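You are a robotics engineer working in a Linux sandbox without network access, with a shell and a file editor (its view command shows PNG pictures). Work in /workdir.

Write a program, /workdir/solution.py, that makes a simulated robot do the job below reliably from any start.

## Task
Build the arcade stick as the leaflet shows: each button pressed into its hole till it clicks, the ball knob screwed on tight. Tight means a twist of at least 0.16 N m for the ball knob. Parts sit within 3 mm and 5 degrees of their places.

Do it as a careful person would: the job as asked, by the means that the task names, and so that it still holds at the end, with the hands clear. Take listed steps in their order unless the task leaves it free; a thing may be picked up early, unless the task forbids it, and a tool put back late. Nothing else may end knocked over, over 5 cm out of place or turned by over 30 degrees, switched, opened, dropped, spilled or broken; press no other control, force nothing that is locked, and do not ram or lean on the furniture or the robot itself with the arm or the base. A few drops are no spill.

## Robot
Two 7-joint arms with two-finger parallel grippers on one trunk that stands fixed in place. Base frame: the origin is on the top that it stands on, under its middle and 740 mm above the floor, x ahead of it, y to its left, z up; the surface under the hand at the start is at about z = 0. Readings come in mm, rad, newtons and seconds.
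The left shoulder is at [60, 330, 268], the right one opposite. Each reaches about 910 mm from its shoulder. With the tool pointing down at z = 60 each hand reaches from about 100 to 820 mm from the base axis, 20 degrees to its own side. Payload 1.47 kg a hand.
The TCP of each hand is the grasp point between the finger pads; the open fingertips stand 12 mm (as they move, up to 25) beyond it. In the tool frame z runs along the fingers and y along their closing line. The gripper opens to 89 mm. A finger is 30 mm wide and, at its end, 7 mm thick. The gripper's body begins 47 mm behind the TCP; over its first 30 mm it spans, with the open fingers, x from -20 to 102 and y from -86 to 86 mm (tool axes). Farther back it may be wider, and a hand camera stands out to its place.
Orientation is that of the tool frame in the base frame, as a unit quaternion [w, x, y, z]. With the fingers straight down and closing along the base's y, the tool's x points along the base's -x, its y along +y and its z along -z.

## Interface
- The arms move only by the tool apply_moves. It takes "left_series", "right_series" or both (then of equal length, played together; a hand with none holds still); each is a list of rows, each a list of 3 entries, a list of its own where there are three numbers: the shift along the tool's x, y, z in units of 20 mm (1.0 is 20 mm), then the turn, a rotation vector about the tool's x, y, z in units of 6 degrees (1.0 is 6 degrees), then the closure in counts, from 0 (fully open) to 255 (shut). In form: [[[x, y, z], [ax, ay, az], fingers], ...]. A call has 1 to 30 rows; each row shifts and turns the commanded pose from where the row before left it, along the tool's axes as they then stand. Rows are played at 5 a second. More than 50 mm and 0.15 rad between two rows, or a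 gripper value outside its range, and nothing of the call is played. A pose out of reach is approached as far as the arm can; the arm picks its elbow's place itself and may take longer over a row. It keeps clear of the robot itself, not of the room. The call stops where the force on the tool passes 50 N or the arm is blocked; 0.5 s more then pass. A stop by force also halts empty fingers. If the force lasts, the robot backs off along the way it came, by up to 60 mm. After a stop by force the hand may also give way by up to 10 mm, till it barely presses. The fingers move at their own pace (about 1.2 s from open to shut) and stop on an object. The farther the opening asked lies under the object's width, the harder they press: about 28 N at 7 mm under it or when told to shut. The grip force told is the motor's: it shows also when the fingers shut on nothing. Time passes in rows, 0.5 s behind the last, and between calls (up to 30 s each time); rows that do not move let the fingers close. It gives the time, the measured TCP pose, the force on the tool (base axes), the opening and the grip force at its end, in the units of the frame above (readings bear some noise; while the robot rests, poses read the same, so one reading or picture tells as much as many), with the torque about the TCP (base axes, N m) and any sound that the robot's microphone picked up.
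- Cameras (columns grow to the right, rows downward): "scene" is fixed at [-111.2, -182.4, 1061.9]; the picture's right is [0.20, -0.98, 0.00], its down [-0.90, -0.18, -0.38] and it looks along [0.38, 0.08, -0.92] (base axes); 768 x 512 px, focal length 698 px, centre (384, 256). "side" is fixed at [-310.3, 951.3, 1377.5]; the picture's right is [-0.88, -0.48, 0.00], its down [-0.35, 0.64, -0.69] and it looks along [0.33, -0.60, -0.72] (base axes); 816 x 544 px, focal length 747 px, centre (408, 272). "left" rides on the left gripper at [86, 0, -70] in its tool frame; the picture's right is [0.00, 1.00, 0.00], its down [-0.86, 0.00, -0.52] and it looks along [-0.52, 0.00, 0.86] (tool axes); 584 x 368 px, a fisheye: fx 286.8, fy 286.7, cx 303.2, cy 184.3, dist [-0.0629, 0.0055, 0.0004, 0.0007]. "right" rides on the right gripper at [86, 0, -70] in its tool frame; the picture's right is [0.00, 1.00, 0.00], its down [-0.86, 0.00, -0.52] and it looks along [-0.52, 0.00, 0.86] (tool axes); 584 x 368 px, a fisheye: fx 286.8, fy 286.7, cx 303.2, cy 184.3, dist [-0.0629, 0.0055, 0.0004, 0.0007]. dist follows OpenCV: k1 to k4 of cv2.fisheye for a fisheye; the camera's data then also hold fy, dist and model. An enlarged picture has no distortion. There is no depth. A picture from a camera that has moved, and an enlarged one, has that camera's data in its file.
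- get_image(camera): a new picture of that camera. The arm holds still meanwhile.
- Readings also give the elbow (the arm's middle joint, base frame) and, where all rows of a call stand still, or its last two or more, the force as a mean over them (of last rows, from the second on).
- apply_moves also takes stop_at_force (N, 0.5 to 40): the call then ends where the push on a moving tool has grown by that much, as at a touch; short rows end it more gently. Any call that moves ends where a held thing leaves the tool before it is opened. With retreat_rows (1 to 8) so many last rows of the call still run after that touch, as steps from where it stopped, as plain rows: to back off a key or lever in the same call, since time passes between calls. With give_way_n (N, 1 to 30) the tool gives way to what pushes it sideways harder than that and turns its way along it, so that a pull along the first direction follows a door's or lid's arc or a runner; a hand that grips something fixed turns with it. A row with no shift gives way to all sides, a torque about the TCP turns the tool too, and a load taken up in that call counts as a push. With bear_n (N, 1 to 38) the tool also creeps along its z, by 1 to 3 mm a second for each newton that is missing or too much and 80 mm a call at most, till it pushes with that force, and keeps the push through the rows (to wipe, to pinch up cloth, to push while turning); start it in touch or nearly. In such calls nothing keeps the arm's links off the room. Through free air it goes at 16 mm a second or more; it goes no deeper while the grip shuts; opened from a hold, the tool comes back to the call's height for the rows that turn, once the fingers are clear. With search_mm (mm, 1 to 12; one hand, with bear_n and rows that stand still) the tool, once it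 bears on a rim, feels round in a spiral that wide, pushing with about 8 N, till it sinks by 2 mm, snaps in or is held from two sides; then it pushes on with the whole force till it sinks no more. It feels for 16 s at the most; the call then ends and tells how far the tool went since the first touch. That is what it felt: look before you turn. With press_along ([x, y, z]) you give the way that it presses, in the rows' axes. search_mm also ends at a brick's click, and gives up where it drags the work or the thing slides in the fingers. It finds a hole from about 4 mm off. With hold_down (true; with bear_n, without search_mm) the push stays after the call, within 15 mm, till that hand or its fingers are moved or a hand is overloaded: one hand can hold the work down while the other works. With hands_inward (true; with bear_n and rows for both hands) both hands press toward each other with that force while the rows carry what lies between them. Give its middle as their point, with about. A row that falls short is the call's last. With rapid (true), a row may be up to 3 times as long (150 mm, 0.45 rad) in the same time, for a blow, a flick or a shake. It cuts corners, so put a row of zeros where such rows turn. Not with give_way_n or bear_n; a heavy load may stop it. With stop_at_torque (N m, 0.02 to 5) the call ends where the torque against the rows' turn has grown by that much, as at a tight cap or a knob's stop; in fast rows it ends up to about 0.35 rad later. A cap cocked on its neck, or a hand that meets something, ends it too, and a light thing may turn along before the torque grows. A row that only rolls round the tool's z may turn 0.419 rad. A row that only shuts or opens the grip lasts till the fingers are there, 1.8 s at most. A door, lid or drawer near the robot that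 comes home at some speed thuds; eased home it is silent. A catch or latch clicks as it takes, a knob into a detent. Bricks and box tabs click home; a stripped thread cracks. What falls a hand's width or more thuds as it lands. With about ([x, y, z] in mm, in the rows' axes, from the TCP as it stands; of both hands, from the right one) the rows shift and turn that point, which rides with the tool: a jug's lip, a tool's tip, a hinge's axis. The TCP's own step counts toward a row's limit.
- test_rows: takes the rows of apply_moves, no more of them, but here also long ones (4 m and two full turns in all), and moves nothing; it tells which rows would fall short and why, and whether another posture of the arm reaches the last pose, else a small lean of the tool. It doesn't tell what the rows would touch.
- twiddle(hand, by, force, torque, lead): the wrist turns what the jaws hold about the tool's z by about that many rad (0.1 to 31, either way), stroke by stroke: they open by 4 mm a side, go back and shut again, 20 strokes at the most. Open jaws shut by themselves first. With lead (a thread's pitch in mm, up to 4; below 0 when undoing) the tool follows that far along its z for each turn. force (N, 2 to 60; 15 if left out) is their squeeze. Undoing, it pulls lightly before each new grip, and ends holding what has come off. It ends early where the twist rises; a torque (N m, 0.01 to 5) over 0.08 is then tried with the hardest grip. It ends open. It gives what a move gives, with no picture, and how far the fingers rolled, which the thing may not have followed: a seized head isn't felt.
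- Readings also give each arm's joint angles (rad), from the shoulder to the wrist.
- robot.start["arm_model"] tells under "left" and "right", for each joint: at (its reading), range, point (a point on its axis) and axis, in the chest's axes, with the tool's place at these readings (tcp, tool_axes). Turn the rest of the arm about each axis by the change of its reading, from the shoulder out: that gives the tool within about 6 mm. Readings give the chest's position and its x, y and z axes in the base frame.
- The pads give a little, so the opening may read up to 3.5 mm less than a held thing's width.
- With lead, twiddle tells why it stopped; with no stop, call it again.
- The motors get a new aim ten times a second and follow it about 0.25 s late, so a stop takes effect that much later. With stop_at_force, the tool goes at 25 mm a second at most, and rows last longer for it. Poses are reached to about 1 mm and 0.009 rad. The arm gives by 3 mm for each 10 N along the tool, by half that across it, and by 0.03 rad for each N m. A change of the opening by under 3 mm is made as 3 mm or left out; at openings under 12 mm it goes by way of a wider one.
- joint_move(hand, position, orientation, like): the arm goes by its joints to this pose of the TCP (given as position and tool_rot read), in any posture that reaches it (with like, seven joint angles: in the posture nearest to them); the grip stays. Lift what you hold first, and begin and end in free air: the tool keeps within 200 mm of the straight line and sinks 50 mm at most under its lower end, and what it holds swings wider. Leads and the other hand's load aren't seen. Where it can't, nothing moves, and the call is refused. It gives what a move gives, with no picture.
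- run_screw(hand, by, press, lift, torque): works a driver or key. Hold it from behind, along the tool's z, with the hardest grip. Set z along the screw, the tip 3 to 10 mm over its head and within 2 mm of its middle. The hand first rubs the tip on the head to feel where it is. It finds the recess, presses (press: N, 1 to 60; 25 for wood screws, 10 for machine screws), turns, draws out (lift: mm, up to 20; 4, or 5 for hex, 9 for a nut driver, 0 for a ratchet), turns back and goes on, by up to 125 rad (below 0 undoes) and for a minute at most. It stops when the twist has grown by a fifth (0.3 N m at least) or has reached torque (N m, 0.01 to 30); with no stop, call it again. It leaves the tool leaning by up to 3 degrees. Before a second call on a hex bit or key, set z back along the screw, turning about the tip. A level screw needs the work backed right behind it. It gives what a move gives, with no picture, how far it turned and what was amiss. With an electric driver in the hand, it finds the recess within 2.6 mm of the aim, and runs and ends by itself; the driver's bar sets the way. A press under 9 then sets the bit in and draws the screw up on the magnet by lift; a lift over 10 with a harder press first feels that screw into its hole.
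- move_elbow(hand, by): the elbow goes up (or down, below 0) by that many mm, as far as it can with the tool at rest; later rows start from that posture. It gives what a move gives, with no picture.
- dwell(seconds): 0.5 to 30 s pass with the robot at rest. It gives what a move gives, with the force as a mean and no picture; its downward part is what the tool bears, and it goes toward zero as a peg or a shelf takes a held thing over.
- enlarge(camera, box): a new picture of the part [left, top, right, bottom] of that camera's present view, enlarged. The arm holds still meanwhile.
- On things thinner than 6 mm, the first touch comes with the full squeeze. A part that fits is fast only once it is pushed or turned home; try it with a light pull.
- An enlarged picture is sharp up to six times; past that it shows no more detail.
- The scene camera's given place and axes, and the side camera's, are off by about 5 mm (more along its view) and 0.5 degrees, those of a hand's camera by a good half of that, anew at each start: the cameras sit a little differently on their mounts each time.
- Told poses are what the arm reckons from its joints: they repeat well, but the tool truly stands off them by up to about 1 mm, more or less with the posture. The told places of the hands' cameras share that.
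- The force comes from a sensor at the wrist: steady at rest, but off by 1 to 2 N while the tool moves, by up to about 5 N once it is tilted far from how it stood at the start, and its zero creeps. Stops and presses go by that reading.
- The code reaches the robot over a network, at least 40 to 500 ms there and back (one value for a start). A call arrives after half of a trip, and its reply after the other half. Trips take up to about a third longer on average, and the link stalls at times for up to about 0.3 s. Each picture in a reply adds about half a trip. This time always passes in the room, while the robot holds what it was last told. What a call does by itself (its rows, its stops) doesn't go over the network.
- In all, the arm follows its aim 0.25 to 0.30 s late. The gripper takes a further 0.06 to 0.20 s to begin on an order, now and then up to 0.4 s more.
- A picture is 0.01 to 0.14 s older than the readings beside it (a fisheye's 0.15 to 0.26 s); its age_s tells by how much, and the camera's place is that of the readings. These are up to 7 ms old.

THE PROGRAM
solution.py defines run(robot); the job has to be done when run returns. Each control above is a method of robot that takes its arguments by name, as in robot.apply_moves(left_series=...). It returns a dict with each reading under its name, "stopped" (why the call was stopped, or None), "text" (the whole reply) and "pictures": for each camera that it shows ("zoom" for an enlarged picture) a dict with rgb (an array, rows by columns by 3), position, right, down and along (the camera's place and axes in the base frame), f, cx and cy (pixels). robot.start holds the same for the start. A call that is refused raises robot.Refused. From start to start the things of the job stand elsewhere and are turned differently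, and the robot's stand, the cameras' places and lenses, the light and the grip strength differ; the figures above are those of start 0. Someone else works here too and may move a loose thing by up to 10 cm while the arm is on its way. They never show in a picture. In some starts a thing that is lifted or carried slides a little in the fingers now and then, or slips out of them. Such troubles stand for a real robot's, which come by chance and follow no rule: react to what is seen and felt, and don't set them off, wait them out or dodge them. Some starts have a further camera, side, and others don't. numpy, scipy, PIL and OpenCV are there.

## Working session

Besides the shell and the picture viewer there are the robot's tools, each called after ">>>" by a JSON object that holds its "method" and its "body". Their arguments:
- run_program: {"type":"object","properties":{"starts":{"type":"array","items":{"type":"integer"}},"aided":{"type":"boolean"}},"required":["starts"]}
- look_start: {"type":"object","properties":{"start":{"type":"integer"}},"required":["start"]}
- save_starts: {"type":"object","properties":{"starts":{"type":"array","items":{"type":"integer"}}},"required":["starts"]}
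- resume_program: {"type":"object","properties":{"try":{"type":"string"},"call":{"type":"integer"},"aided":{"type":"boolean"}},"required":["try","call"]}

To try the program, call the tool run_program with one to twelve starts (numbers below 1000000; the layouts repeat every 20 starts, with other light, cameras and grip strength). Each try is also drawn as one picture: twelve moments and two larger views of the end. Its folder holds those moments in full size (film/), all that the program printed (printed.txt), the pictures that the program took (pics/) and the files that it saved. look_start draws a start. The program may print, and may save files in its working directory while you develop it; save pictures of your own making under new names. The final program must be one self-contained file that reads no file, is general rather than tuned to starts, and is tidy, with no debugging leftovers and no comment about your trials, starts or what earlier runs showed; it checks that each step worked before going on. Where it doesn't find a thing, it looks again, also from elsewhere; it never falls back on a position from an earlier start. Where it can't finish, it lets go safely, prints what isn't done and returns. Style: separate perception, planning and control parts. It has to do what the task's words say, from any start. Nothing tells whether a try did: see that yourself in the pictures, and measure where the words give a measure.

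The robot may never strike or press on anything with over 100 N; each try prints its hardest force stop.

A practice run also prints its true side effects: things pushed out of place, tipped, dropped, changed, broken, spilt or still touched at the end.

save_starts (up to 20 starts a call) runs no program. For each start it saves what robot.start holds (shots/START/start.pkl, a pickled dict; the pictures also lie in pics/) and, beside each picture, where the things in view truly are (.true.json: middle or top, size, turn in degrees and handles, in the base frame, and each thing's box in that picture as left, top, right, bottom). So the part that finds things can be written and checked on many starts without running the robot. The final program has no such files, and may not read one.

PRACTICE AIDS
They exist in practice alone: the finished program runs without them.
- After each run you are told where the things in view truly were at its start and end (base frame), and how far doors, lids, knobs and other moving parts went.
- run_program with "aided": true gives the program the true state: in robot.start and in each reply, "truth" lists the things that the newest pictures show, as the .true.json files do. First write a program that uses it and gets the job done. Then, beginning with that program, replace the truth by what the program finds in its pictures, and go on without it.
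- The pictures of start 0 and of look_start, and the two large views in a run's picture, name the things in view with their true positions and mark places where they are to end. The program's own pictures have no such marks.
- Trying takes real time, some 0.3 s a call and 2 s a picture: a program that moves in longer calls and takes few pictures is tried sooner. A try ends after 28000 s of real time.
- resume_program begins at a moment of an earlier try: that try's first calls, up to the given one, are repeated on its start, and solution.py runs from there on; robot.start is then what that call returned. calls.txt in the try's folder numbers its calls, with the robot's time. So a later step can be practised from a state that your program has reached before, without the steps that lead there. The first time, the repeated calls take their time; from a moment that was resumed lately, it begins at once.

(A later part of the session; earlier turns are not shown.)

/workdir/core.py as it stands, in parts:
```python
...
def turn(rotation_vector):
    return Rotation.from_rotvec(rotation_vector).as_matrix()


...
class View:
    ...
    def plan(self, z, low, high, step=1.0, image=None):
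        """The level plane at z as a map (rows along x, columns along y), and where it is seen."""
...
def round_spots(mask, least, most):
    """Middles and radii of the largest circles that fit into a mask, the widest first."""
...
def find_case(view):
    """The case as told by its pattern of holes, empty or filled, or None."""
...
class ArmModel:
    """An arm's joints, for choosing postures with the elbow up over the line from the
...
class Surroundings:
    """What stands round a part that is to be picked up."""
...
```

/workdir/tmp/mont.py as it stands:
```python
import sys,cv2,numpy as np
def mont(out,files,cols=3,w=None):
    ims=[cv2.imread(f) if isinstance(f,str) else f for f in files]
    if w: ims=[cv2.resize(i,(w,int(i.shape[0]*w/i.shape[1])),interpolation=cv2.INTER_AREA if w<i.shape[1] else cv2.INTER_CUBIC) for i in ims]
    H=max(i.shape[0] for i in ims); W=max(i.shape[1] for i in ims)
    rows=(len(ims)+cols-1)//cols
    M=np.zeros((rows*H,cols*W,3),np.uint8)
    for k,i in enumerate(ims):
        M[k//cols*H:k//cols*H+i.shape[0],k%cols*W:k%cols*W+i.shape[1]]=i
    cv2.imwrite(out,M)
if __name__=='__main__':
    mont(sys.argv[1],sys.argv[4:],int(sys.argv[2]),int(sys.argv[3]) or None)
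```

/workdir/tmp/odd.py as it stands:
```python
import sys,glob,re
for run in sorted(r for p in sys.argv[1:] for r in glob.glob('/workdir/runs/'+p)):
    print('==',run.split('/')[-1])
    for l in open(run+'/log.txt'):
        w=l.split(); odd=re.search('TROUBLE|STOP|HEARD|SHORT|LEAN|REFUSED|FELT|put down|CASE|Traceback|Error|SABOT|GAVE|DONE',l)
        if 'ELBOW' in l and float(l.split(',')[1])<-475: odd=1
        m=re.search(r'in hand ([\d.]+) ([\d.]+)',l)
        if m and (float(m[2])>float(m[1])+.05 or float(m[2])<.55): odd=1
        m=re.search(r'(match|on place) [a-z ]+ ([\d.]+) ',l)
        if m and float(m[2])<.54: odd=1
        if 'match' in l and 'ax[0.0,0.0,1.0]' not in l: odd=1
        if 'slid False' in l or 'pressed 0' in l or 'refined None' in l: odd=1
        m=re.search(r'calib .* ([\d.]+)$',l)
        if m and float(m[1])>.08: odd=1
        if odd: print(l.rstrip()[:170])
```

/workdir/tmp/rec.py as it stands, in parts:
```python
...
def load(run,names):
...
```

```bash
cd /workdir; sed -i "s/|SABOT'/|SABOT|GAVE|DONE'/" tmp/odd.py; python3 tmp/odd.py '023*' | cut -c1-165
```

```text
== 023_start0
#73 106s SABOTAGE red button C 0.17 -10 tcp [-23.18,2.74] now (([-67.37,218.67],20.0,0),([-26.48,1.64],60.0,50))
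#73 106s TROUBLE the red button slipped out
#88 124s on place red button 0.23 [2.4,-1.15,-1.05]
#100 140s match red button 0.61 red button@[267.83,-91.8,49.69]ax[-0.72,0.28,0.63]
#110 160s TROUBLE the red button can't be put down
#124 177s on place red button 0.22 [1.65,2.4,8.2]
#136 193s match red button 0.61 red button@[267.89,-91.63,49.75]ax[-0.73,0.28,0.63]
#146 213s TROUBLE the red button can't be put down
#160 230s on place red button 0.22 [2.4,-1.4,-2.55]
#172 246s match red button 0.63 red button@[268.16,-91.33,49.49]ax[-0.73,0.27,0.63]
#182 265s TROUBLE the red button can't be put down
#196 282s on place red button 0.22 [2.4,-1.4,-2.8]
#208 298s match red button 0.61 red button@[268.13,-91.55,49.08]ax[-0.73,0.26,0.63]
#218 317s TROUBLE the red button can't be put down
#232 333s on place red button 0.22 [1.4,-0.9,-1.8]
#244 349s match red button 0.6 red button@[268.0,-91.35,48.45]ax[-0.73,0.21,0.65]
#250 363s TROUBLE the red button can't be put down
#250 363s GAVE UP red button the red button can't be put down
#291 421s   HEARD thud
#294 425s SABOTAGE red button A 0.52 0 tcp [-66.17,218.47] now (([-66.37,218.67],20.0,0),([-26.48,1.64],60.0,49))
#294 425s TROUBLE the red button slipped out
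#305 439s on place red button 0.3 [1.65,-0.65,-2.55]
#354 513s DONE red button
#380 551s SABOTAGE yellow button A 0.67 0 tcp [-42.98,335.04] now (([33.89,362.05],16.0,180),([-66.34,-219.09],20.0,0))
#380 551s TROUBLE the yellow button slipped out
#391 565s on place yellow button 0.24 [0.2,-0.7,8.6]
#400 576s match yellow button 0.46 yellow button@[316.11,271.84,32.0]ax[-0.0,-0.0,-1.0]
#410 596s put down [343.78,33.7,74.3] 90.0 75.0 96.89
#433 632s match yellow button 0.6 yellow button@[339.12,41.05,65.9]ax[-0.01,-1.0,0.1]
#443 652s put down [343.78,37.52,81.28] 90.0 75.0 0.45
#510 752s DONE yellow button
#542 799s SABOTAGE yellow button C 0.32 20 tcp [28.16,-35.89] now (([-10.54,-37.9],44.0,0),([27.46,-35.89],59.0,15))
#542 799s TROUBLE the yellow button slipped out
#560 823s on place yellow button 0.41 [-1.15,2.4,12.0]
#572 838s match yellow button 0.63 yellow button@[311.87,-131.1,42.74]ax[-0.07,0.31,0.95]
#588 865s in hand 0.34 0.43 [3.2,-1.7,-2.75]
#600 880s in hand 0.39 0.46 [-1.0,-1.7,1.0]
#603 889s   STOP apply_moves stopped in row 3 (right hand): it sank and bears again, or is held from two sides; the commanded pose is now the measured one
#603 889s FELT 40.19 stopped in row 3 (right hand): it sank and bears again, or is held from two sides; the commanded pose is now the measured one
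#613 900s on place yellow button 0.41 [-0.7,0.0,12.95]
#613 900s TROUBLE the yellow button is not in its place
#622 910s on place yellow button 0.41 [-0.45,0.2,12.45]
#634 926s match yellow button 0.55 yellow button@[309.58,-127.86,38.72]ax[0.19,-0.02,0.98]
#646 949s in hand 0.5 0.51 [0.25,0.25,0.9]
#670 986s DONE yellow button
#702 1034s SABOTAGE green button D 0.6 10 tcp [-5.63,-78.46] now (([-67.54,280.63],20.0,0),([-13.43,-73.36],60.0,47))
#702 1034s TROUBLE the green button slipped out
#721 1058s on place green button 0.25 [2.4,-0.05,4.4]
#733 1074s match green button 0.53 green button@[278.62,-171.76,45.69]ax[-0.61,0.43,0.66]
#733 1074s TROUBLE the fingers have no room round the green button
#742 1089s on place green button 0.25 [2.4,-0.05,4.9]
#754 1105s match green button 0.52 green button@[277.01,-172.22,45.81]ax[-0.57,0.46,0.68]
#754 1105s TROUBLE the fingers have no room round the green button
#763 1120s on place green button 0.25 [2.4,-1.0,3.15]
#775 1136s match green button 0.52 green button@[278.45,-172.71,44.98]ax[-0.61,0.45,0.65]
#775 1136s TROUBLE the fingers have no room round the green button
#784 1151s on place green button 0.25 [2.4,0.0,4.9]
#796 1167s match green button 0.53 green button@[278.27,-171.88,45.78]ax[-0.61,0.44,0.66]
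#796 1167s TROUBLE the fingers have no room round the green button
#805 1182s on place green button 0.24 [2.4,-0.05,4.9]
#817 1198s match green button 0.53 green button@[278.54,-171.47,45.86]ax[-0.61,0.43,0.66]
#817 1198s TROUBLE the fingers have no room round the green button
#817 1198s GAVE UP green button the fingers have no room round the green button
#841 1239s match green button 0.53 green button@[215.61,190.47,4.0]ax[0.0,0.0,1.0]
#857 1267s SABOTAGE green button B 0.83 0 tcp [11.55,-14.65] now (([-14.46,29.64],68.0,84),([-13.43,-73.36],60.0,47))
#857 1267s TROUBLE the green button slipped out
#874 1289s on place green button 0.25 [-2.15,-1.2,6.05]
#886 1306s match green button 0.68 green button@[279.96,-70.87,66.65]ax[-0.75,0.66,0.07]
#886 1306s TROUBLE the fingers have no room round the green button
#901 1331s on place green button 0.26 [0.65,-2.4,-2.8]
#913 1349s match green button 0.66 green button@[279.53,-70.77,65.87]ax[-0.74,0.67,0.07]
#913 1349s TROUBLE the fingers have no room round the green button
#928 1373s on place green button 0.25 [-2.15,-1.2,6.05]
#940 1391s match green button 0.65 green button@[280.06,-70.98,66.51]ax[-0.75,0.65,0.1]
#940 1391s TROUBLE the fingers have no room round the green button
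#955 1417s on place green button 0.26 [-2.15,-0.95,5.8]
#967 1434s match green button 0.66 green button@[280.07,-70.98,67.02]ax[-0.75,0.66,0.07]
#967 1434s TROUBLE the fingers have no room round the green button
#982 1459s on place green button 0.27 [0.65,-2.4,-2.8]
#994 1476s match green button 0.67 green button@[279.72,-70.94,66.56]ax[-0.75,0.66,0.06]
#994 1476s TROUBLE the fingers have no room round the green button
#994 1476s GAVE UP green button the fingers have no room round the green button
#1014 1512s   HEARD thud
#1017 1516s SABOTAGE blue button A 0.16 -10 tcp [-8.92,217.64] now (([-6.52,216.64],26.0,40),([1.66,-374.35],16.0,0))
#1017 1516s TROUBLE the blue button slipped out
#1034 1538s on place blue button 0.31 [1.4,-0.65,-2.8]
#1043 1551s match blue button 0.6 blue button@[269.08,134.4,14.6]ax[0.42,-0.5,0.76]
#1050 1568s put down [344.49,29.69,91.54] 90.0 30.0 0.48
#1111 1661s DONE blue button
#1134 1694s   HEARD thud
#1137 1698s SABOTAGE blue button A 0.31 10 tcp [3.83,-374.65] now (([-16.62,-114.98],44.0,0),([92.68,-334.83],16.0,180))
#1137 1698s TROUBLE the blue button slipped out
#1147 1711s CASE MOVED Case([284.99,-91.3],-1.34)
#1154 1720s on place blue button 0.22 [0.25,2.15,18.15]
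#1163 1731s match blue button 0.6 blue button@[374.29,-424.79,32.0]ax[-0.0,-0.0,-1.0]
#1163 1731s TROUBLE the fingers have no room round the blue button
#1178 1749s on place blue button 0.2 [0.75,2.4,7.7]
#1187 1761s match blue button 0.58 blue button@[374.56,-424.75,32.0]ax[-0.0,-0.0,-1.0]
#1187 1761s TROUBLE the fingers have no room round the blue button
#1202 1781s on place blue button 0.21 [0.5,2.4,7.7]
#1211 1793s match blue button 0.6 blue button@[374.04,-424.23,32.0]ax[-0.0,-0.0,-1.0]
#1211 1793s TROUBLE the fingers have no room round the blue button
#1226 1811s on place blue button 0.22 [0.25,2.15,17.7]
#1235 1824s match blue button 0.59 blue button@[374.57,-424.95,32.0]ax[-0.0,-0.0,-1.0]
#1235 1824s TROUBLE the fingers have no room round the blue button
#1250 1844s on place blue button 0.23 [0.45,2.4,19.15]
#1259 1855s match blue button 0.61 blue button@[374.09,-424.54,32.0]ax[-0.0,-0.0,-1.0]
#1259 1855s TROUBLE the fingers have no room round the blue button
#1259 1855s GAVE UP blue button the fingers have no room round the blue button
#1304 1920s SABOTAGE shaft sleeve C 0.79 20 tcp [5.19,84.1] now (([6.26,81.12],102.0,15))
#1315 1932s in hand 0.34 0.57 [0.9,-0.7,10.8]
#1322 1944s slid False 75.4 [0.4,0.3,-1.1]
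#1323 1954s   STOP apply_moves stopped in row 3 (left hand): it sank and bears again, or is held from two sides; the commanded pose is now the measured one
#1323 1954s FELT 70.21 stopped in row 3 (left hand): it sank and bears again, or is held from two sides; the commanded pose is now the measured one
#1333 1967s DONE shaft sleeve
#1342 1980s match dust washer 0.53 dust washer@[337.02,132.4,28.0]ax[0.0,0.0,1.0]
#1358 2006s SABOTAGE dust washer B 0.77 0 tcp [12.22,119.67] now (([20.13,136.55],53.0,0))
#1358 2006s TROUBLE the dust washer slipped out
#1375 2027s on place dust washer 0.14 [1.65,0.2,18.2]
#1396 2060s TROUBLE the fingers missed the dust washer
#1415 2085s on place dust washer 0.17 [2.4,2.4,17.1]
#1436 2119s TROUBLE the fingers missed the dust washer
#1455 2145s on place dust washer 0.17 [2.4,2.4,17.1]
#1476 2179s TROUBLE the fingers missed the dust washer
#1495 2203s on place dust washer 0.15 [2.4,2.4,16.9]
#1512 2230s TROUBLE the fingers missed the dust washer
#1531 2254s on place dust washer 0.15 [2.4,2.4,16.9]
#1551 2285s TROUBLE the fingers missed the dust washer
#1551 2285s GAVE UP dust washer the fingers missed the dust washer
== 023_start15
#73 96s SABOTAGE red button C 0.36 0 tcp [-19.79,-0.15] now (([-66.86,219.2],20.0,0),([-26.09,-1.84],60.0,50))
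#73 96s TROUBLE the red button slipped out
#85 110s on place red button 0.32 [0.45,0.7,6.45]
#97 124s match red button 0.57 red button@[267.91,110.78,49.14]ax[-0.73,-0.22,0.65]
#107 144s TROUBLE the red button can't be put down
#121 160s on place red button 0.31 [0.95,0.7,6.5]
#133 174s match red button 0.56 red button@[268.38,110.9,49.41]ax[-0.74,-0.25,0.62]
#143 193s TROUBLE the red button can't be put down
#157 209s on place red button 0.28 [0.9,0.4,6.4]
#169 222s match red button 0.57 red button@[268.43,110.8,48.7]ax[-0.74,-0.22,0.63]
#179 241s TROUBLE the red button can't be put down
#193 257s on place red button 0.29 [0.7,0.45,5.3]
#205 270s match red button 0.56 red button@[267.84,110.6,48.53]ax[-0.72,-0.19,0.67]
#212 285s TROUBLE the red button can't be put down
#226 301s on place red button 0.25 [1.9,-1.65,-2.1]
#238 314s match red button 0.44 red button@[269.2,109.19,44.34]ax[-0.78,-0.09,0.62]
#248 333s TROUBLE the red button can't be put down
#248 333s GAVE UP red button the red button can't be put down
#294 393s SABOTAGE red button D 0.23 20 tcp [9.46,-5.83] now (([15.94,-0.12],58.0,44),([-25.06,-1.24],58.0,46))
#294 393s TROUBLE the red button slipped out
#306 406s on place red button 0.22 [-0.9,-0.2,3.6]
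#318 421s match red button 0.55 red button@[286.48,110.35,46.82]ax[0.7,0.01,0.71]
#328 439s put down [344.39,231.44,90.52] 90.0 35.0 0.13
#390 526s DONE red button
#413 556s   HEARD thud
#416 560s SABOTAGE yellow button A 0.45 0 tcp [-8.62,279.87] now (([-8.82,281.07],20.0,0),([-58.72,-210.94],20.0,0))
#416 560s TROUBLE the yellow button slipped out
#430 575s on place yellow button 0.28 [-0.65,-2.4,-2.8]
#482 644s DONE yellow button
#515 684s SABOTAGE yellow button D 0.41 10 tcp [26.94,-39.52] now (([-10.47,-36.98],44.0,0),([28.53,-35.91],58.0,46))
#515 684s TROUBLE the yellow button slipped out
#527 698s on place yellow button 0.28 [0.7,2.15,-2.05]
#539 713s match yellow button 0.61 yellow button@[311.02,62.23,46.95]ax[-0.0,0.72,0.7]
#539 713s TROUBLE the fingers have no room round the yellow button
#548 728s on place yellow button 0.28 [0.4,2.15,-2.05]
#560 741s match yellow button 0.63 yellow button@[311.21,61.6,46.73]ax[0.0,0.73,0.69]
#560 741s TROUBLE the fingers have no room round the yellow button
#569 756s on place yellow button 0.28 [-0.25,2.15,6.3]
#581 770s match yellow button 0.63 yellow button@[311.38,61.53,46.03]ax[0.01,0.72,0.7]
#581 770s TROUBLE the fingers have no room round the yellow button
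#590 784s on place yellow button 0.28 [1.7,2.4,-1.55]
#602 799s match yellow button 0.62 yellow button@[310.96,62.27,46.92]ax[0.01,0.72,0.7]
#602 799s TROUBLE the fingers have no room round the yellow button
#617 819s on place yellow button 0.28 [-0.5,2.4,6.3]
#629 832s match yellow button 0.61 yellow button@[311.29,61.67,47.06]ax[-0.0,0.73,0.68]
#629 832s TROUBLE the fingers have no room round the yellow button
#629 832s GAVE UP yellow button the fingers have no room round the yellow button
#655 872s SABOTAGE green button C 0.55 20 tcp [-10.31,-74.79] now (([-67.25,281.27],20.0,0),([-11.01,-77.69],59.0,41))
#655 872s TROUBLE the green button slipped out
#673 891s on place green button 0.26 [0.25,-0.2,0.1]
#685 905s match green button 0.6 green button@[272.65,41.93,46.94]ax[-0.08,-0.65,0.76]
#691 922s put down [344.14,218.25,95.07] -90.0 20.0 10.67
#756 1013s DONE green button
#801 1076s SABOTAGE green button B 0.67 10 tcp [-1.5,43.63] now (([-58.81,14.17],68.0,84),([-9.87,-75.86],44.0,0))
#801 1076s TROUBLE the green button slipped out
#815 1093s on place green button 0.28 [-2.15,0.7,-2.8]
#829 1110s match green button 0.56 green button@[213.02,111.7,65.93]ax[0.6,0.79,0.11]
#829 1110s TROUBLE the fingers have no room round the green button
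#844 1133s on place green button 0.28 [-2.4,2.15,-0.8]
#856 1148s match green button 0.54 green button@[213.07,111.35,65.94]ax[0.6,0.79,0.11]
#856 1148s TROUBLE the fingers have no room round the green button
#865 1163s on place green button 0.28 [-2.4,1.9,-1.55]
#877 1178s match green button 0.54 green button@[213.02,111.63,65.62]ax[0.61,0.79,0.11]
#877 1178s TROUBLE the fingers have no room round the green button
#892 1198s on place green button 0.28 [-2.15,2.15,-1.05]
#904 1212s match green button 0.57 green button@[213.05,111.45,65.9]ax[0.6,0.79,0.11]
#904 1212s TROUBLE the fingers have no room round the green button
#919 1234s on place green button 0.28 [-1.9,2.15,-1.3]
#931 1249s match green button 0.58 green button@[213.07,111.2,65.47]ax[0.6,0.79,0.11]
#931 1249s TROUBLE the fingers have no room round the green button
#931 1249s GAVE UP green button the fingers have no room round the green button
#950 1280s TROUBLE the fingers missed the blue button
#963 1297s on place blue button 0.28 [-0.4,2.4,-2.8]
#970 1307s   STOP joint_move stopped (right hand): the arm was blocked (forearm on something outside); the commanded pose is now the measured one
#970 1307s   LEAN the right forearm leant on something, up to 41 N
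#970 1307s   LEAN hardest press of base, trunk or arm so far: 38 N
#970 1307s TROUBLE the arm was stopped on its way
#985 1323s on place blue button 0.29 [-0.4,2.4,-2.8]
#992 1333s   STOP joint_move stopped (right hand): the arm was blocked (forearm on something outside); the commanded pose is now the measured one
#992 1333s   LEAN the right forearm leant on something, up to 81 N
#992 1333s   LEAN hardest press of base, trunk or arm so far: 80 N
#992 1333s TROUBLE the arm was stopped on its way
#1007 1349s on place blue button 0.28 [0.4,2.4,-2.3]
#1014 1359s   STOP joint_move stopped (right hand): the arm was blocked (forearm on something outside); the commanded pose is now the measured one
#1014 1359s   LEAN the right forearm leant on something, up to 84 N
#1014 1359s   LEAN hardest press of base, trunk or arm so far: 82 N
#1014 1359s   ELBOW (-173.0,-479.9,378.0) (185.3,-247.4,153.6)
#1014 1359s TROUBLE the arm was stopped on its way
#1029 1373s on place blue button 0.28 [-0.4,2.4,-2.8]
#1036 1383s   STOP joint_move stopped (right hand): the arm was blocked (forearm on something outside); the commanded pose is now the measured one
< truncated lines 222-320 >
...on@[327.41,176.96,32.0]ax[-0.0,-0.0,-1.0]
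#565 768s match yellow button 0.36 yellow button@[327.95,173.47,31.8]ax[-0.03,0.38,-0.92]
#571 780s match yellow button 0.42 yellow button@[226.97,602.99,6.51]ax[-0.01,0.87,0.5]
#571 780s TROUBLE the fingers have no room round the yellow button
#580 795s on place yellow button 0.26 [-2.4,-2.15,-1.05]
#605 827s match yellow button 0.34 yellow button@[327.21,176.7,32.0]ax[-0.0,-0.0,-1.0]
#614 841s match yellow button 0.35 yellow button@[327.56,177.32,32.0]ax[-0.0,-0.0,-1.0]
#623 856s match yellow button 0.35 yellow button@[327.39,176.88,32.0]ax[-0.0,-0.0,-1.0]
#632 872s match yellow button 0.35 yellow button@[327.52,176.78,32.0]ax[-0.0,-0.0,-1.0]
#632 872s TROUBLE no loose yellow button was found
#641 886s on place yellow button 0.26 [-2.4,-1.65,-1.55]
#666 918s match yellow button 0.34 yellow button@[327.21,176.75,32.0]ax[-0.0,-0.0,-1.0]
#675 933s match yellow button 0.35 yellow button@[327.51,176.96,32.0]ax[-0.0,-0.0,-1.0]
#684 950s match yellow button 0.35 yellow button@[327.47,176.9,32.0]ax[-0.0,-0.0,-1.0]
#693 966s match yellow button 0.35 yellow button@[327.34,176.78,32.0]ax[-0.0,-0.0,-1.0]
#693 966s TROUBLE no loose yellow button was found
#702 980s on place yellow button 0.26 [-2.4,-1.4,-2.3]
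#727 1014s match yellow button 0.35 yellow button@[327.38,176.81,32.0]ax[-0.0,-0.0,-1.0]
#736 1027s match yellow button 0.35 yellow button@[327.4,176.7,32.0]ax[-0.0,-0.0,-1.0]
#745 1044s match yellow button 0.34 yellow button@[327.24,176.8,32.0]ax[-0.0,-0.0,-1.0]
#754 1059s match yellow button 0.35 yellow button@[327.58,176.89,32.0]ax[-0.0,-0.0,-1.0]
#754 1059s TROUBLE no loose yellow button was found
#763 1074s on place yellow button 0.29 [0.4,-2.4,-1.8]
#788 1106s match yellow button 0.35 yellow button@[327.51,176.8,32.0]ax[-0.0,-0.0,-1.0]
#797 1120s match yellow button 0.34 yellow button@[327.26,176.9,32.0]ax[-0.0,-0.0,-1.0]
#806 1138s match yellow button 0.35 yellow button@[327.47,176.8,32.0]ax[-0.0,-0.0,-1.0]
#815 1153s match yellow button 0.35 yellow button@[327.26,176.8,32.0]ax[-0.0,-0.0,-1.0]
#815 1153s TROUBLE no loose yellow button was found
#815 1153s GAVE UP yellow button no loose yellow button was found
#846 1204s SABOTAGE green button D 0.12 0 tcp [-9.79,-83.84] now (([-9.69,-76.64],45.0,0),([9.36,-273.64],20.0,0))
#846 1204s TROUBLE the green button slipped out
#869 1235s DONE green button
#897 1273s SABOTAGE green button C 0.74 0 tcp [26.63,-75.36] now (([-10.07,-75.73],44.0,0),([30.93,-77.77],60.0,47))
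#897 1273s TROUBLE the green button slipped out
#905 1282s CASE MOVED Case([285.44,10.19],-0.95)
#912 1290s on place green button 0.3 [-1.9,0.45,4.8]
#924 1305s match green button 0.61 green button@[302.2,-63.35,49.21]ax[0.69,-0.27,0.67]
#924 1305s TROUBLE the fingers have no room round the green button
#933 1321s on place green button 0.29 [-2.15,0.95,5.8]
#945 1336s match green button 0.61 green button@[302.01,-64.17,49.01]ax[0.7,-0.24,0.68]
#945 1336s TROUBLE the fingers have no room round the green button
#954 1351s on place green button 0.27 [-2.4,-0.75,2.9]
#966 1366s match green button 0.63 green button@[302.21,-64.26,48.92]ax[0.7,-0.24,0.68]
#966 1366s TROUBLE the fingers have no room round the green button
#975 1380s on place green button 0.28 [-2.15,0.45,3.85]
#987 1396s match green button 0.62 green button@[302.03,-63.58,49.17]ax[0.69,-0.27,0.67]
#987 1396s TROUBLE the fingers have no room round the green button
#996 1411s on place green button 0.28 [-2.4,-0.05,3.6]
#1008 1425s match green button 0.61 green button@[301.92,-63.34,49.42]ax[0.69,-0.27,0.67]
#1008 1425s TROUBLE the fingers have no room round the green button
#1008 1425s GAVE UP green button the fingers have no room round the green button
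#1039 1474s SABOTAGE blue button D 0.31 10 tcp [-17.86,-111.67] now (([-8.94,218.83],20.0,0),([-14.96,-117.17],58.0,25))
#1039 1474s TROUBLE the blue button slipped out
#1047 1482s CASE MOVED Case([285.39,10.02],-0.27)
#1054 1490s on place blue button 0.28 [-0.05,-2.15,15.95]
#1063 1501s match blue button 0.6 blue button@[261.57,-102.8,44.34]ax[0.33,-0.26,0.91]
#1063 1501s TROUBLE the fingers have no room round the blue button
#1075 1519s on place blue button 0.28 [0.45,-1.65,16.45]
#1084 1530s match blue button 0.61 blue button@[261.63,-103.0,43.84]ax[0.33,-0.26,0.91]
#1084 1530s TROUBLE the fingers have no room round the blue button
#1096 1547s on place blue button 0.27 [-0.05,-1.9,15.95]
#1105 1558s match blue button 0.62 blue button@[262.28,-102.92,43.83]ax[0.31,-0.26,0.92]
#1105 1558s TROUBLE the fingers have no room round the blue button
#1117 1576s on place blue button 0.27 [0.7,-1.65,16.7]
#1126 1586s match blue button 0.63 blue button@[261.24,-103.39,43.12]ax[0.33,-0.26,0.91]
#1126 1586s TROUBLE the fingers have no room round the blue button
#1138 1603s on place blue button 0.27 [-0.05,-2.15,15.95]
#1147 1614s match blue button 0.62 blue button@[261.99,-103.36,43.03]ax[0.31,-0.26,0.92]
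#1147 1614s TROUBLE the fingers have no room round the blue button
#1147 1614s GAVE UP blue button the fingers have no room round the blue button
#1188 1674s SABOTAGE blue button C 0.75 10 tcp [22.6,-113.66] now (([22.32,-117.56],58.0,23),([-14.68,-117.75],58.0,24))
#1188 1674s TROUBLE the blue button slipped out
#1206 1696s on place blue button 0.34 [-0.25,-2.4,4.9]
#1229 1726s match blue button 0.31 blue button@[300.05,-86.82,32.0]ax[-0.0,-0.0,-1.0]
#1238 1742s match blue button 0.33 blue button@[300.17,-86.05,32.0]ax[-0.0,-0.0,-1.0]
#1250 1763s match blue button 0.32 blue button@[300.67,-86.08,32.0]ax[-0.0,-0.0,-1.0]
#1250 1763s TROUBLE no loose blue button was found
#1256 1775s CASE MOVED Case([285.13,8.98],0.17)
#1262 1782s on place blue button 0.24 [-2.4,1.0,16.9]
#1271 1794s match blue button 0.58 blue button@[304.23,-100.79,43.75]ax[-0.01,-0.39,0.92]
#1271 1794s TROUBLE the fingers have no room round the blue button
#1283 1812s on place blue button 0.24 [-0.45,0.5,18.15]
#1292 1823s match blue button 0.58 blue button@[304.21,-100.81,43.67]ax[-0.01,-0.39,0.92]
#1292 1823s TROUBLE the fingers have no room round the blue button
#1304 1840s on place blue button 0.24 [-1.2,0.2,17.45]
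#1313 1851s match blue button 0.6 blue button@[304.2,-101.52,43.07]ax[-0.01,-0.38,0.92]
#1313 1851s TROUBLE the fingers have no room round the blue button
#1325 1870s on place blue button 0.24 [-1.45,1.7,17.95]
#1334 1880s match blue button 0.57 blue button@[303.73,-101.93,42.98]ax[-0.01,-0.36,0.93]
#1334 1880s TROUBLE the fingers have no room round the blue button
#1334 1880s GAVE UP blue button the fingers have no room round the blue button
#1371 1934s SABOTAGE shaft sleeve B 0.47 -10 tcp [26.34,192.84] now (([10.52,217.99],27.0,90))
#1371 1934s TROUBLE the shaft sleeve slipped out
#1388 1952s on place shaft sleeve 0.25 [-0.95,2.15,-0.65]
#1397 1963s match shaft sleeve 0.76 shaft sleeve@[308.01,230.45,27.12]ax[-0.96,-0.27,0.02]
#1407 1979s put down [346.79,142.1,77.15] 90.0 75.0 3.9
#1456 2044s DONE shaft sleeve
#1465 2057s match dust washer 0.19 dust washer@[334.02,234.69,20.0]ax[0.0,0.0,1.0]
#1471 2062s match dust washer 0.26 dust washer@[342.22,230.09,20.0]ax[0.0,0.0,1.0]
#1480 2074s match dust washer 0.17 dust washer@[338.12,233.49,28.0]ax[0.0,0.0,1.0]
#1486 2079s match dust washer 0.0 None
#1492 2086s match dust washer 0.0 None
#1501 2098s match dust washer 0.0 None
#1507 2106s match dust washer 0.22 dust washer@[235.77,496.89,28.0]ax[0.0,0.0,1.0]
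#1513 2111s match dust washer 0.25 dust washer@[284.32,557.04,52.0]ax[0.0,0.0,1.0]
#1519 2119s match dust washer 0.0 None
#1528 2132s match dust washer 0.0 None
#1534 2138s match dust washer 0.43 dust washer@[294.12,-6.11,0.0]ax[0.0,0.0,1.0]
#1534 2138s TROUBLE the fingers have no room round the dust washer
#1549 2155s on place dust washer 0.16 [2.4,2.4,18.1]
#1558 2167s match dust washer 0.19 dust washer@[333.77,234.69,20.0]ax[0.0,0.0,1.0]
#1564 2173s match dust washer 0.23 dust washer@[236.27,496.39,28.0]ax[0.0,0.0,1.0]
#1573 2185s match dust washer 0.18 dust washer@[333.52,234.49,20.0]ax[0.0,0.0,1.0]
#1579 2193s match dust washer 0.0 None
#1585 2200s match dust washer 0.0 None
#1594 2213s match dust washer 0.23 dust washer@[235.27,496.69,28.0]ax[0.0,0.0,1.0]
#1600 2220s match dust washer 0.0 None
#1606 2227s match dust washer 0.21 dust washer@[214.77,224.99,20.0]ax[0.0,0.0,1.0]
#1612 2234s match dust washer 0.23 dust washer@[198.37,510.59,20.0]ax[0.0,0.0,1.0]
#1621 2245s match dust washer 0.18 dust washer@[333.52,234.49,20.0]ax[0.0,0.0,1.0]
#1627 2252s match dust washer 0.0 None
#1633 2260s match dust washer 0.44 dust washer@[294.37,-6.31,0.0]ax[0.0,0.0,1.0]
#1633 2260s TROUBLE the fingers have no room round the dust washer
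#1648 2275s on place dust washer 0.16 [2.4,1.9,18.6]
#1657 2288s match dust washer 0.2 dust washer@[333.72,234.74,20.0]ax[0.0,0.0,1.0]
#1663 2294s match dust washer 0.23 dust washer@[235.27,496.14,28.0]ax[0.0,0.0,1.0]
#1669 2301s match dust washer 0.27 dust washer@[341.72,230.29,20.0]ax[0.0,0.0,1.0]
#1678 2312s match dust washer 0.17 dust washer@[333.92,235.39,20.0]ax[0.0,0.0,1.0]
#1684 2318s match dust washer 0.0 None
#1690 2325s match dust washer 0.0 None
#1699 2338s match dust washer 0.23 dust washer@[236.67,497.14,28.0]ax[0.0,0.0,1.0]
#1705 2344s match dust washer 0.0 None
#1714 2355s match dust washer 0.18 dust washer@[333.77,234.54,20.0]ax[0.0,0.0,1.0]
#1720 2363s match dust washer 0.0 None
#1726 2369s match dust washer 0.17 dust washer@[372.32,-70.11,52.0]ax[0.0,0.0,1.0]
#1737 2384s match dust washer 0.0 None
#1743 2390s match dust washer 0.4 dust washer@[354.92,-235.66,28.0]ax[0.0,0.0,1.0]
#1749 2396s match dust washer 0.25 dust washer@[246.57,-134.36,0.0]ax[0.0,0.0,1.0]
#1755 2402s match dust washer 0.24 dust washer@[327.17,-141.81,0.0]ax[0.0,0.0,1.0]
#1764 2414s match dust washer 0.0 None
#1773 2427s match dust washer 0.22 dust washer@[200.62,-585.61,20.0]ax[0.0,0.0,1.0]
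#1779 2434s match dust washer 0.24 dust washer@[268.27,-586.61,20.0]ax[0.0,0.0,1.0]
#1788 2446s match dust washer 0.0 None
#1794 2452s match dust washer 0.0 None
#1800 2458s match dust washer 0.25 dust washer@[365.07,-117.11,52.0]ax[0.0,0.0,1.0]
#1800 2458s TROUBLE no loose dust washer was found
#1806 2464s CASE MOVED Case([285.18,9.59],-0.19)
#1812 2470s on place dust washer 0.22 [1.65,-1.9,18.05]
#1821 2483s match dust washer 0.0 None
#1827 2488s match dust washer 0.3 dust washer@[243.53,-136.06,0.0]ax[0.0,0.0,1.0]
#1833 2494s match dust washer 0.18 dust washer@[218.28,-166.71,28.0]ax[0.0,0.0,1.0]
#1839 2499s match dust washer 0.19 dust washer@[349.03,-155.71,52.0]ax[0.0,0.0,1.0]
#1848 2510s match dust washer 0.0 None
#1854 2517s match dust washer 0.0 None
#1863 2530s match dust washer 0.22 dust washer@[200.73,-585.81,20.0]ax[0.0,0.0,1.0]
#1869 2536s match dust washer 0.18 dust washer@[198.53,-590.31,20.0]ax[0.0,0.0,1.0]
#1878 2550s match dust washer 0.0 None
#1884 2556s match dust washer 0.25 dust washer@[365.23,-117.21,52.0]ax[0.0,0.0,1.0]
#1890 2562s match dust washer 0.0 None
#1901 2578s match dust washer 0.2 dust washer@[334.48,235.19,20.0]ax[0.0,0.0,1.0]
#1907 2584s match dust washer 0.25 dust washer@[342.08,230.34,20.0]ax[0.0,0.0,1.0]
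#1916 2596s match dust washer 0.18 dust washer@[333.78,234.89,20.0]ax[0.0,0.0,1.0]
#1922 2604s match dust washer 0.0 None
#1928 2611s match dust washer 0.0 None
#1937 2624s match dust washer 0.0 None
#1943 2632s match dust washer 0.22 dust washer@[236.43,496.84,28.0]ax[0.0,0.0,1.0]
#1949 2639s match dust washer 0.25 dust washer@[243.43,564.84,28.0]ax[0.0,0.0,1.0]
#1958 2651s match dust washer 0.0 None
#1958 2651s TROUBLE no loose dust washer was found
#1973 2666s on place dust washer 0.21 [2.4,1.4,19.35]
#1982 2678s match dust washer 0.21 dust washer@[333.48,234.69,20.0]ax[0.0,0.0,1.0]
#1988 2685s match dust washer 0.23 dust washer@[238.13,496.69,28.0]ax[0.0,0.0,1.0]
#1994 2692s match dust washer 0.24 dust washer@[342.38,230.34,20.0]ax[0.0,0.0,1.0]
#2003 2705s match dust washer 0.17 dust washer@[333.73,234.69,20.0]ax[0.0,0.0,1.0]
#2009 2712s match dust washer 0.0 None
#2015 2718s match dust washer 0.0 None
#2024 2731s match dust washer 0.23 dust washer@[236.43,496.54,28.0]ax[0.0,0.0,1.0]
#2030 2738s match dust washer 0.0 None
#2039 2752s match dust washer 0.0 None
#2045 2758s match dust washer 0.17 dust washer@[372.53,-70.71,52.0]ax[0.0,0.0,1.0]
#2051 2764s match dust washer 0.0 None
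#2062 2779s match dust washer 0.3 dust washer@[242.08,-135.31,0.0]ax[0.0,0.0,1.0]
#2068 2784s match dust washer 0.18 dust washer@[349.58,-156.06,52.0]ax[0.0,0.0,1.0]
#2074 2790s match dust washer 0.17 dust washer@[205.83,-133.41,20.0]ax[0.0,0.0,1.0]
#2080 2797s match dust washer 0.0 None
#2089 2809s match dust washer 0.0 None
#2095 2815s match dust washer 0.39 dust washer@[354.48,-236.01,28.0]ax[0.0,0.0,1.0]
#2101 2822s match dust washer 0.0 None
#2110 2834s match dust washer 0.22 dust washer@[198.18,-584.51,20.0]ax[0.0,0.0,1.0]
#2116 2842s match dust washer 0.23 dust washer@[268.23,-579.61,28.0]ax[0.0,0.0,1.0]
#2125 2853s match dust washer 0.0 None
#2131 2860s match dust washer 0.0 None
#2137 2866s match dust washer 0.26 dust washer@[364.98,-117.21,52.0]ax[0.0,0.0,1.0]
#2137 2866s TROUBLE no loose dust washer was found
#2149 2879s on place dust washer 0.23 [2.4,-1.9,17.9]
#2158 2892s match dust washer 0.25 dust washer@[326.33,-142.11,0.0]ax[0.0,0.0,1.0]
#2164 2897s match dust washer 0.27 dust washer@[337.58,-137.81,0.0]ax[0.0,0.0,1.0]
#2170 2903s match dust washer 0.0 None
#2176 2908s match dust washer 0.39 dust washer@[355.58,-234.06,28.0]ax[0.0,0.0,1.0]
#2185 2920s match dust washer 0.0 None
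#2191 2927s match dust washer 0.0 None
#2200 2939s match dust washer 0.22 dust washer@[200.88,-585.76,20.0]ax[0.0,0.0,1.0]
#2206 2947s match dust washer 0.21 dust washer@[266.03,-589.11,20.0]ax[0.0,0.0,1.0]
#2212 2954s match dust washer 0.38 dust washer@[355.03,-234.21,28.0]ax[0.0,0.0,1.0]
#2221 2965s match dust washer 0.0 None
#2227 2970s match dust washer 0.0 None
#2233 2976s match dust washer 0.26 dust washer@[364.73,-117.21,52.0]ax[0.0,0.0,1.0]
#2244 2991s match dust washer 0.2 dust washer@[333.48,234.44,20.0]ax[0.0,0.0,1.0]
#2250 2998s match dust washer 0.23 dust washer@[239.43,496.49,28.0]ax[0.0,0.0,1.0]
#2256 3005s match dust washer 0.26 dust washer@[341.83,229.84,20.0]ax[0.0,0.0,1.0]
#2265 3017s match dust washer 0.18 dust washer@[342.33,240.34,0.0]ax[0.0,0.0,1.0]
#2271 3024s match dust washer 0.0 None
#2277 3029s match dust washer 0.0 None
#2286 3042s match dust washer 0.0 None
#2292 3049s match dust washer 0.22 dust washer@[233.78,503.59,20.0]ax[0.0,0.0,1.0]
#2298 3055s match dust washer 0.25 dust washer@[243.58,564.64,28.0]ax[0.0,0.0,1.0]
#2304 3061s match dust washer 0.32 dust washer@[376.93,623.94,52.0]ax[0.0,0.0,1.0]
#2313 3074s match dust washer 0.0 None
#2319 3081s match dust washer 0.44 dust washer@[294.78,-6.01,0.0]ax[0.0,0.0,1.0]
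#2319 3081s TROUBLE the fingers have no room round the dust washer
#2319 3081s GAVE UP dust washer the fingers have no room round the dust washer
```

```bash
cd /workdir
grep -A8 "^#1375" runs/023_start0/log.txt | cut -c1-150; grep -E "^#1[45].. .*(gripped|grasp|match)" runs/023_start0/log.txt | cut -c1-150; cat > tmp/v13.py <<'E'
from rec import *
ims=[]
for run,ns in (('023_start5',(605,1465)),('023_start0',(100,1163)),('023_start15',(829,))):
  for r in load(run,['locate_part']):
    if r['n'] in ns: ims+=[v.rgb[:,:,::-1].copy() for v in r['args'][0]]
r=[r for r in load('023_start0',['find_case'])][-1]; v=r['args'][0]
im,_=v.plan(52,np.array([160,-260.]),np.array([410,80.]),0.5); ims.append(cv2.resize(cv2.copyMakeBorder(im[:,:,::-1].copy(),90,90,0,0,0),(584,584)))
r=[r for r in load('023_start0',['locate_part'])][-1]; ims.append(r['args'][0][1].rgb[:,:,::-1].copy())
mont('tmp/m1.png',ims,4,380)
E
python3 tmp/v13.py
```

```text
#1375 2027s on place dust washer 0.14 [1.65,0.2,18.2]
#1384 2041s match dust washer 0.68 dust washer@[302.47,45.65,52.0]ax[0.0,0.0,1.0]
#1387 2044s grasp [302.47,45.65,77.28] 90.0 0.0 52.0 2.75
#1396 2060s gripped 0.0 [0.13,-0.55,0.72] [-0.63,0.23,2.37]
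#1396 2060s TROUBLE the fingers missed the dust washer
#1415 2085s on place dust washer 0.17 [2.4,2.4,17.1]
#1424 2100s match dust washer 0.67 dust washer@[308.42,45.35,52.0]ax[0.0,0.0,1.0]
#1427 2103s grasp [308.42,45.35,77.28] 90.0 0.0 52.0 2.75
#1436 2119s gripped 0.0 [0.18,-1.35,0.72] [-1.09,0.24,3.53]
#1424 2100s match dust washer 0.67 dust washer@[308.42,45.35,52.0]ax[0.0,0.0,1.0]
#1427 2103s grasp [308.42,45.35,77.28] 90.0 0.0 52.0 2.75
#1436 2119s gripped 0.0 [0.18,-1.35,0.72] [-1.09,0.24,3.53]
#1464 2160s match dust washer 0.76 dust washer@[310.17,45.6,52.0]ax[0.0,0.0,1.0]
#1467 2163s grasp [310.17,45.6,77.28] 90.0 0.0 52.0 2.75
#1476 2179s gripped 0.0 [0.33,-0.7,0.92] [-0.2,0.95,3.14]
#1504 2217s match dust washer 0.77 dust washer@[311.47,44.65,52.0]ax[0.0,0.0,1.0]
#1507 2221s grasp [311.47,44.65,77.28] 90.0 0.0 52.0 2.75
#1512 2230s gripped 0.0 [-0.17,-0.85,0.72] [-1.33,0.46,3.75]
#1540 2267s match dust washer 0.76 dust washer@[314.92,44.4,52.0]ax[0.0,0.0,1.0]
#1543 2270s grasp [314.92,44.4,77.28] 90.0 0.0 52.0 2.75
#1551 2285s gripped 0.0 [-0.52,0.1,0.92] [-1.1,0.79,3.69]
```

View /workdir/tmp/m1.png

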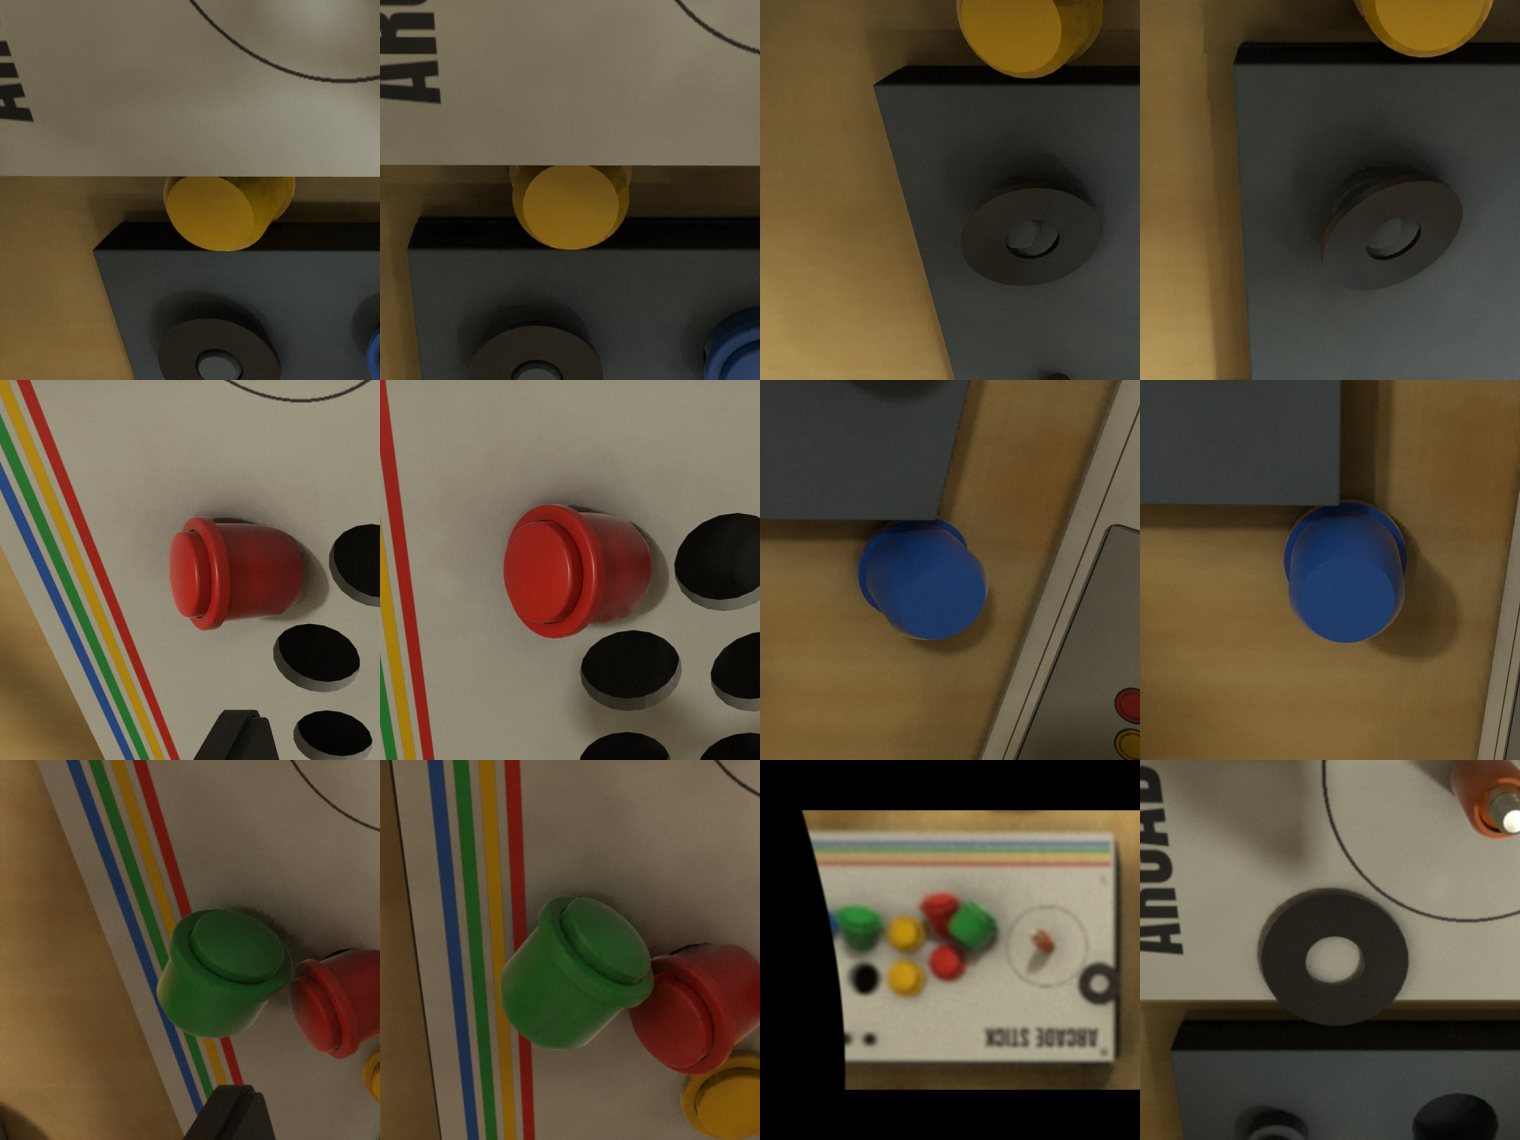

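```bash
cd /workdir
cat > tmp/v13.py <<'E'
from rec import *
np.set_printoptions(precision=1,suppress=True,linewidth=150)
s=pickle.load(open('shots/10/start.pkl','rb'))
for side in('left','right'):
    m=ArmModel(s,side); j=np.array(s[side+'_joint angles'])
    for k in (2,3,4):
        p=m.points[k]
        for i in range(min(k,3))[::-1]: p=m.points[i]+turn(m.axes[i]*(j-m.at)[i])@(p-m.points[i])
        print(side,k,p,s[side+'_elbow'])
r=[r for r in load('021_start28',['find_case'])][0]; v=r['args'][0]; case=find_case(v)
im,_=v.plan(52,case.middle-[120,170],case.middle+[120,170],0.4); im=im[:,:,::-1].copy()
g=im.mean(axis=2)<0.5*np.median(im); 
for c,rad in round_spots(g,6,20): print(c*0.4-[120,170],rad*.4)
cv2.imwrite('tmp/m1.png',im)
E
python3 tmp/v13.py
```

```text
left 2 [-16.9 510.6 485.7] [25.0, 495.0, 513.2]
left 3 [ 25.3 495.6 513. ] [25.0, 495.0, 513.2]
left 4 [319.6 309.7 559. ] [25.0, 495.0, 513.2]
right 2 [  83.1 -327.   560. ] [128.8, -301.0, 556.0]
right 3 [ 128.4 -300.9  556.1] [128.8, -301.0, 556.0]
right 4 [ 432.1 -126.9  585.9] [128.8, -301.0, 556.0]
[-111.2  128.8] 6.307098388671875
[-110.4  148.8] 6.033778762817383
[ 108.8 -118.8] 4.556998443603516
[ 83.6 -93.6] 4.41101303100586
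[  83.6 -116. ] 4.378014755249024
[ 83.6 -71.2] 4.375852584838867
[ 108.8 -126. ] 4.375063705444336
[-109.2  113.2] 4.268715667724609
[ 86.  119.6] 3.815483856201172
[ 86.4 129.6] 2.7631477355957035
[ 86.8 100.4] 2.4806735992431643
```

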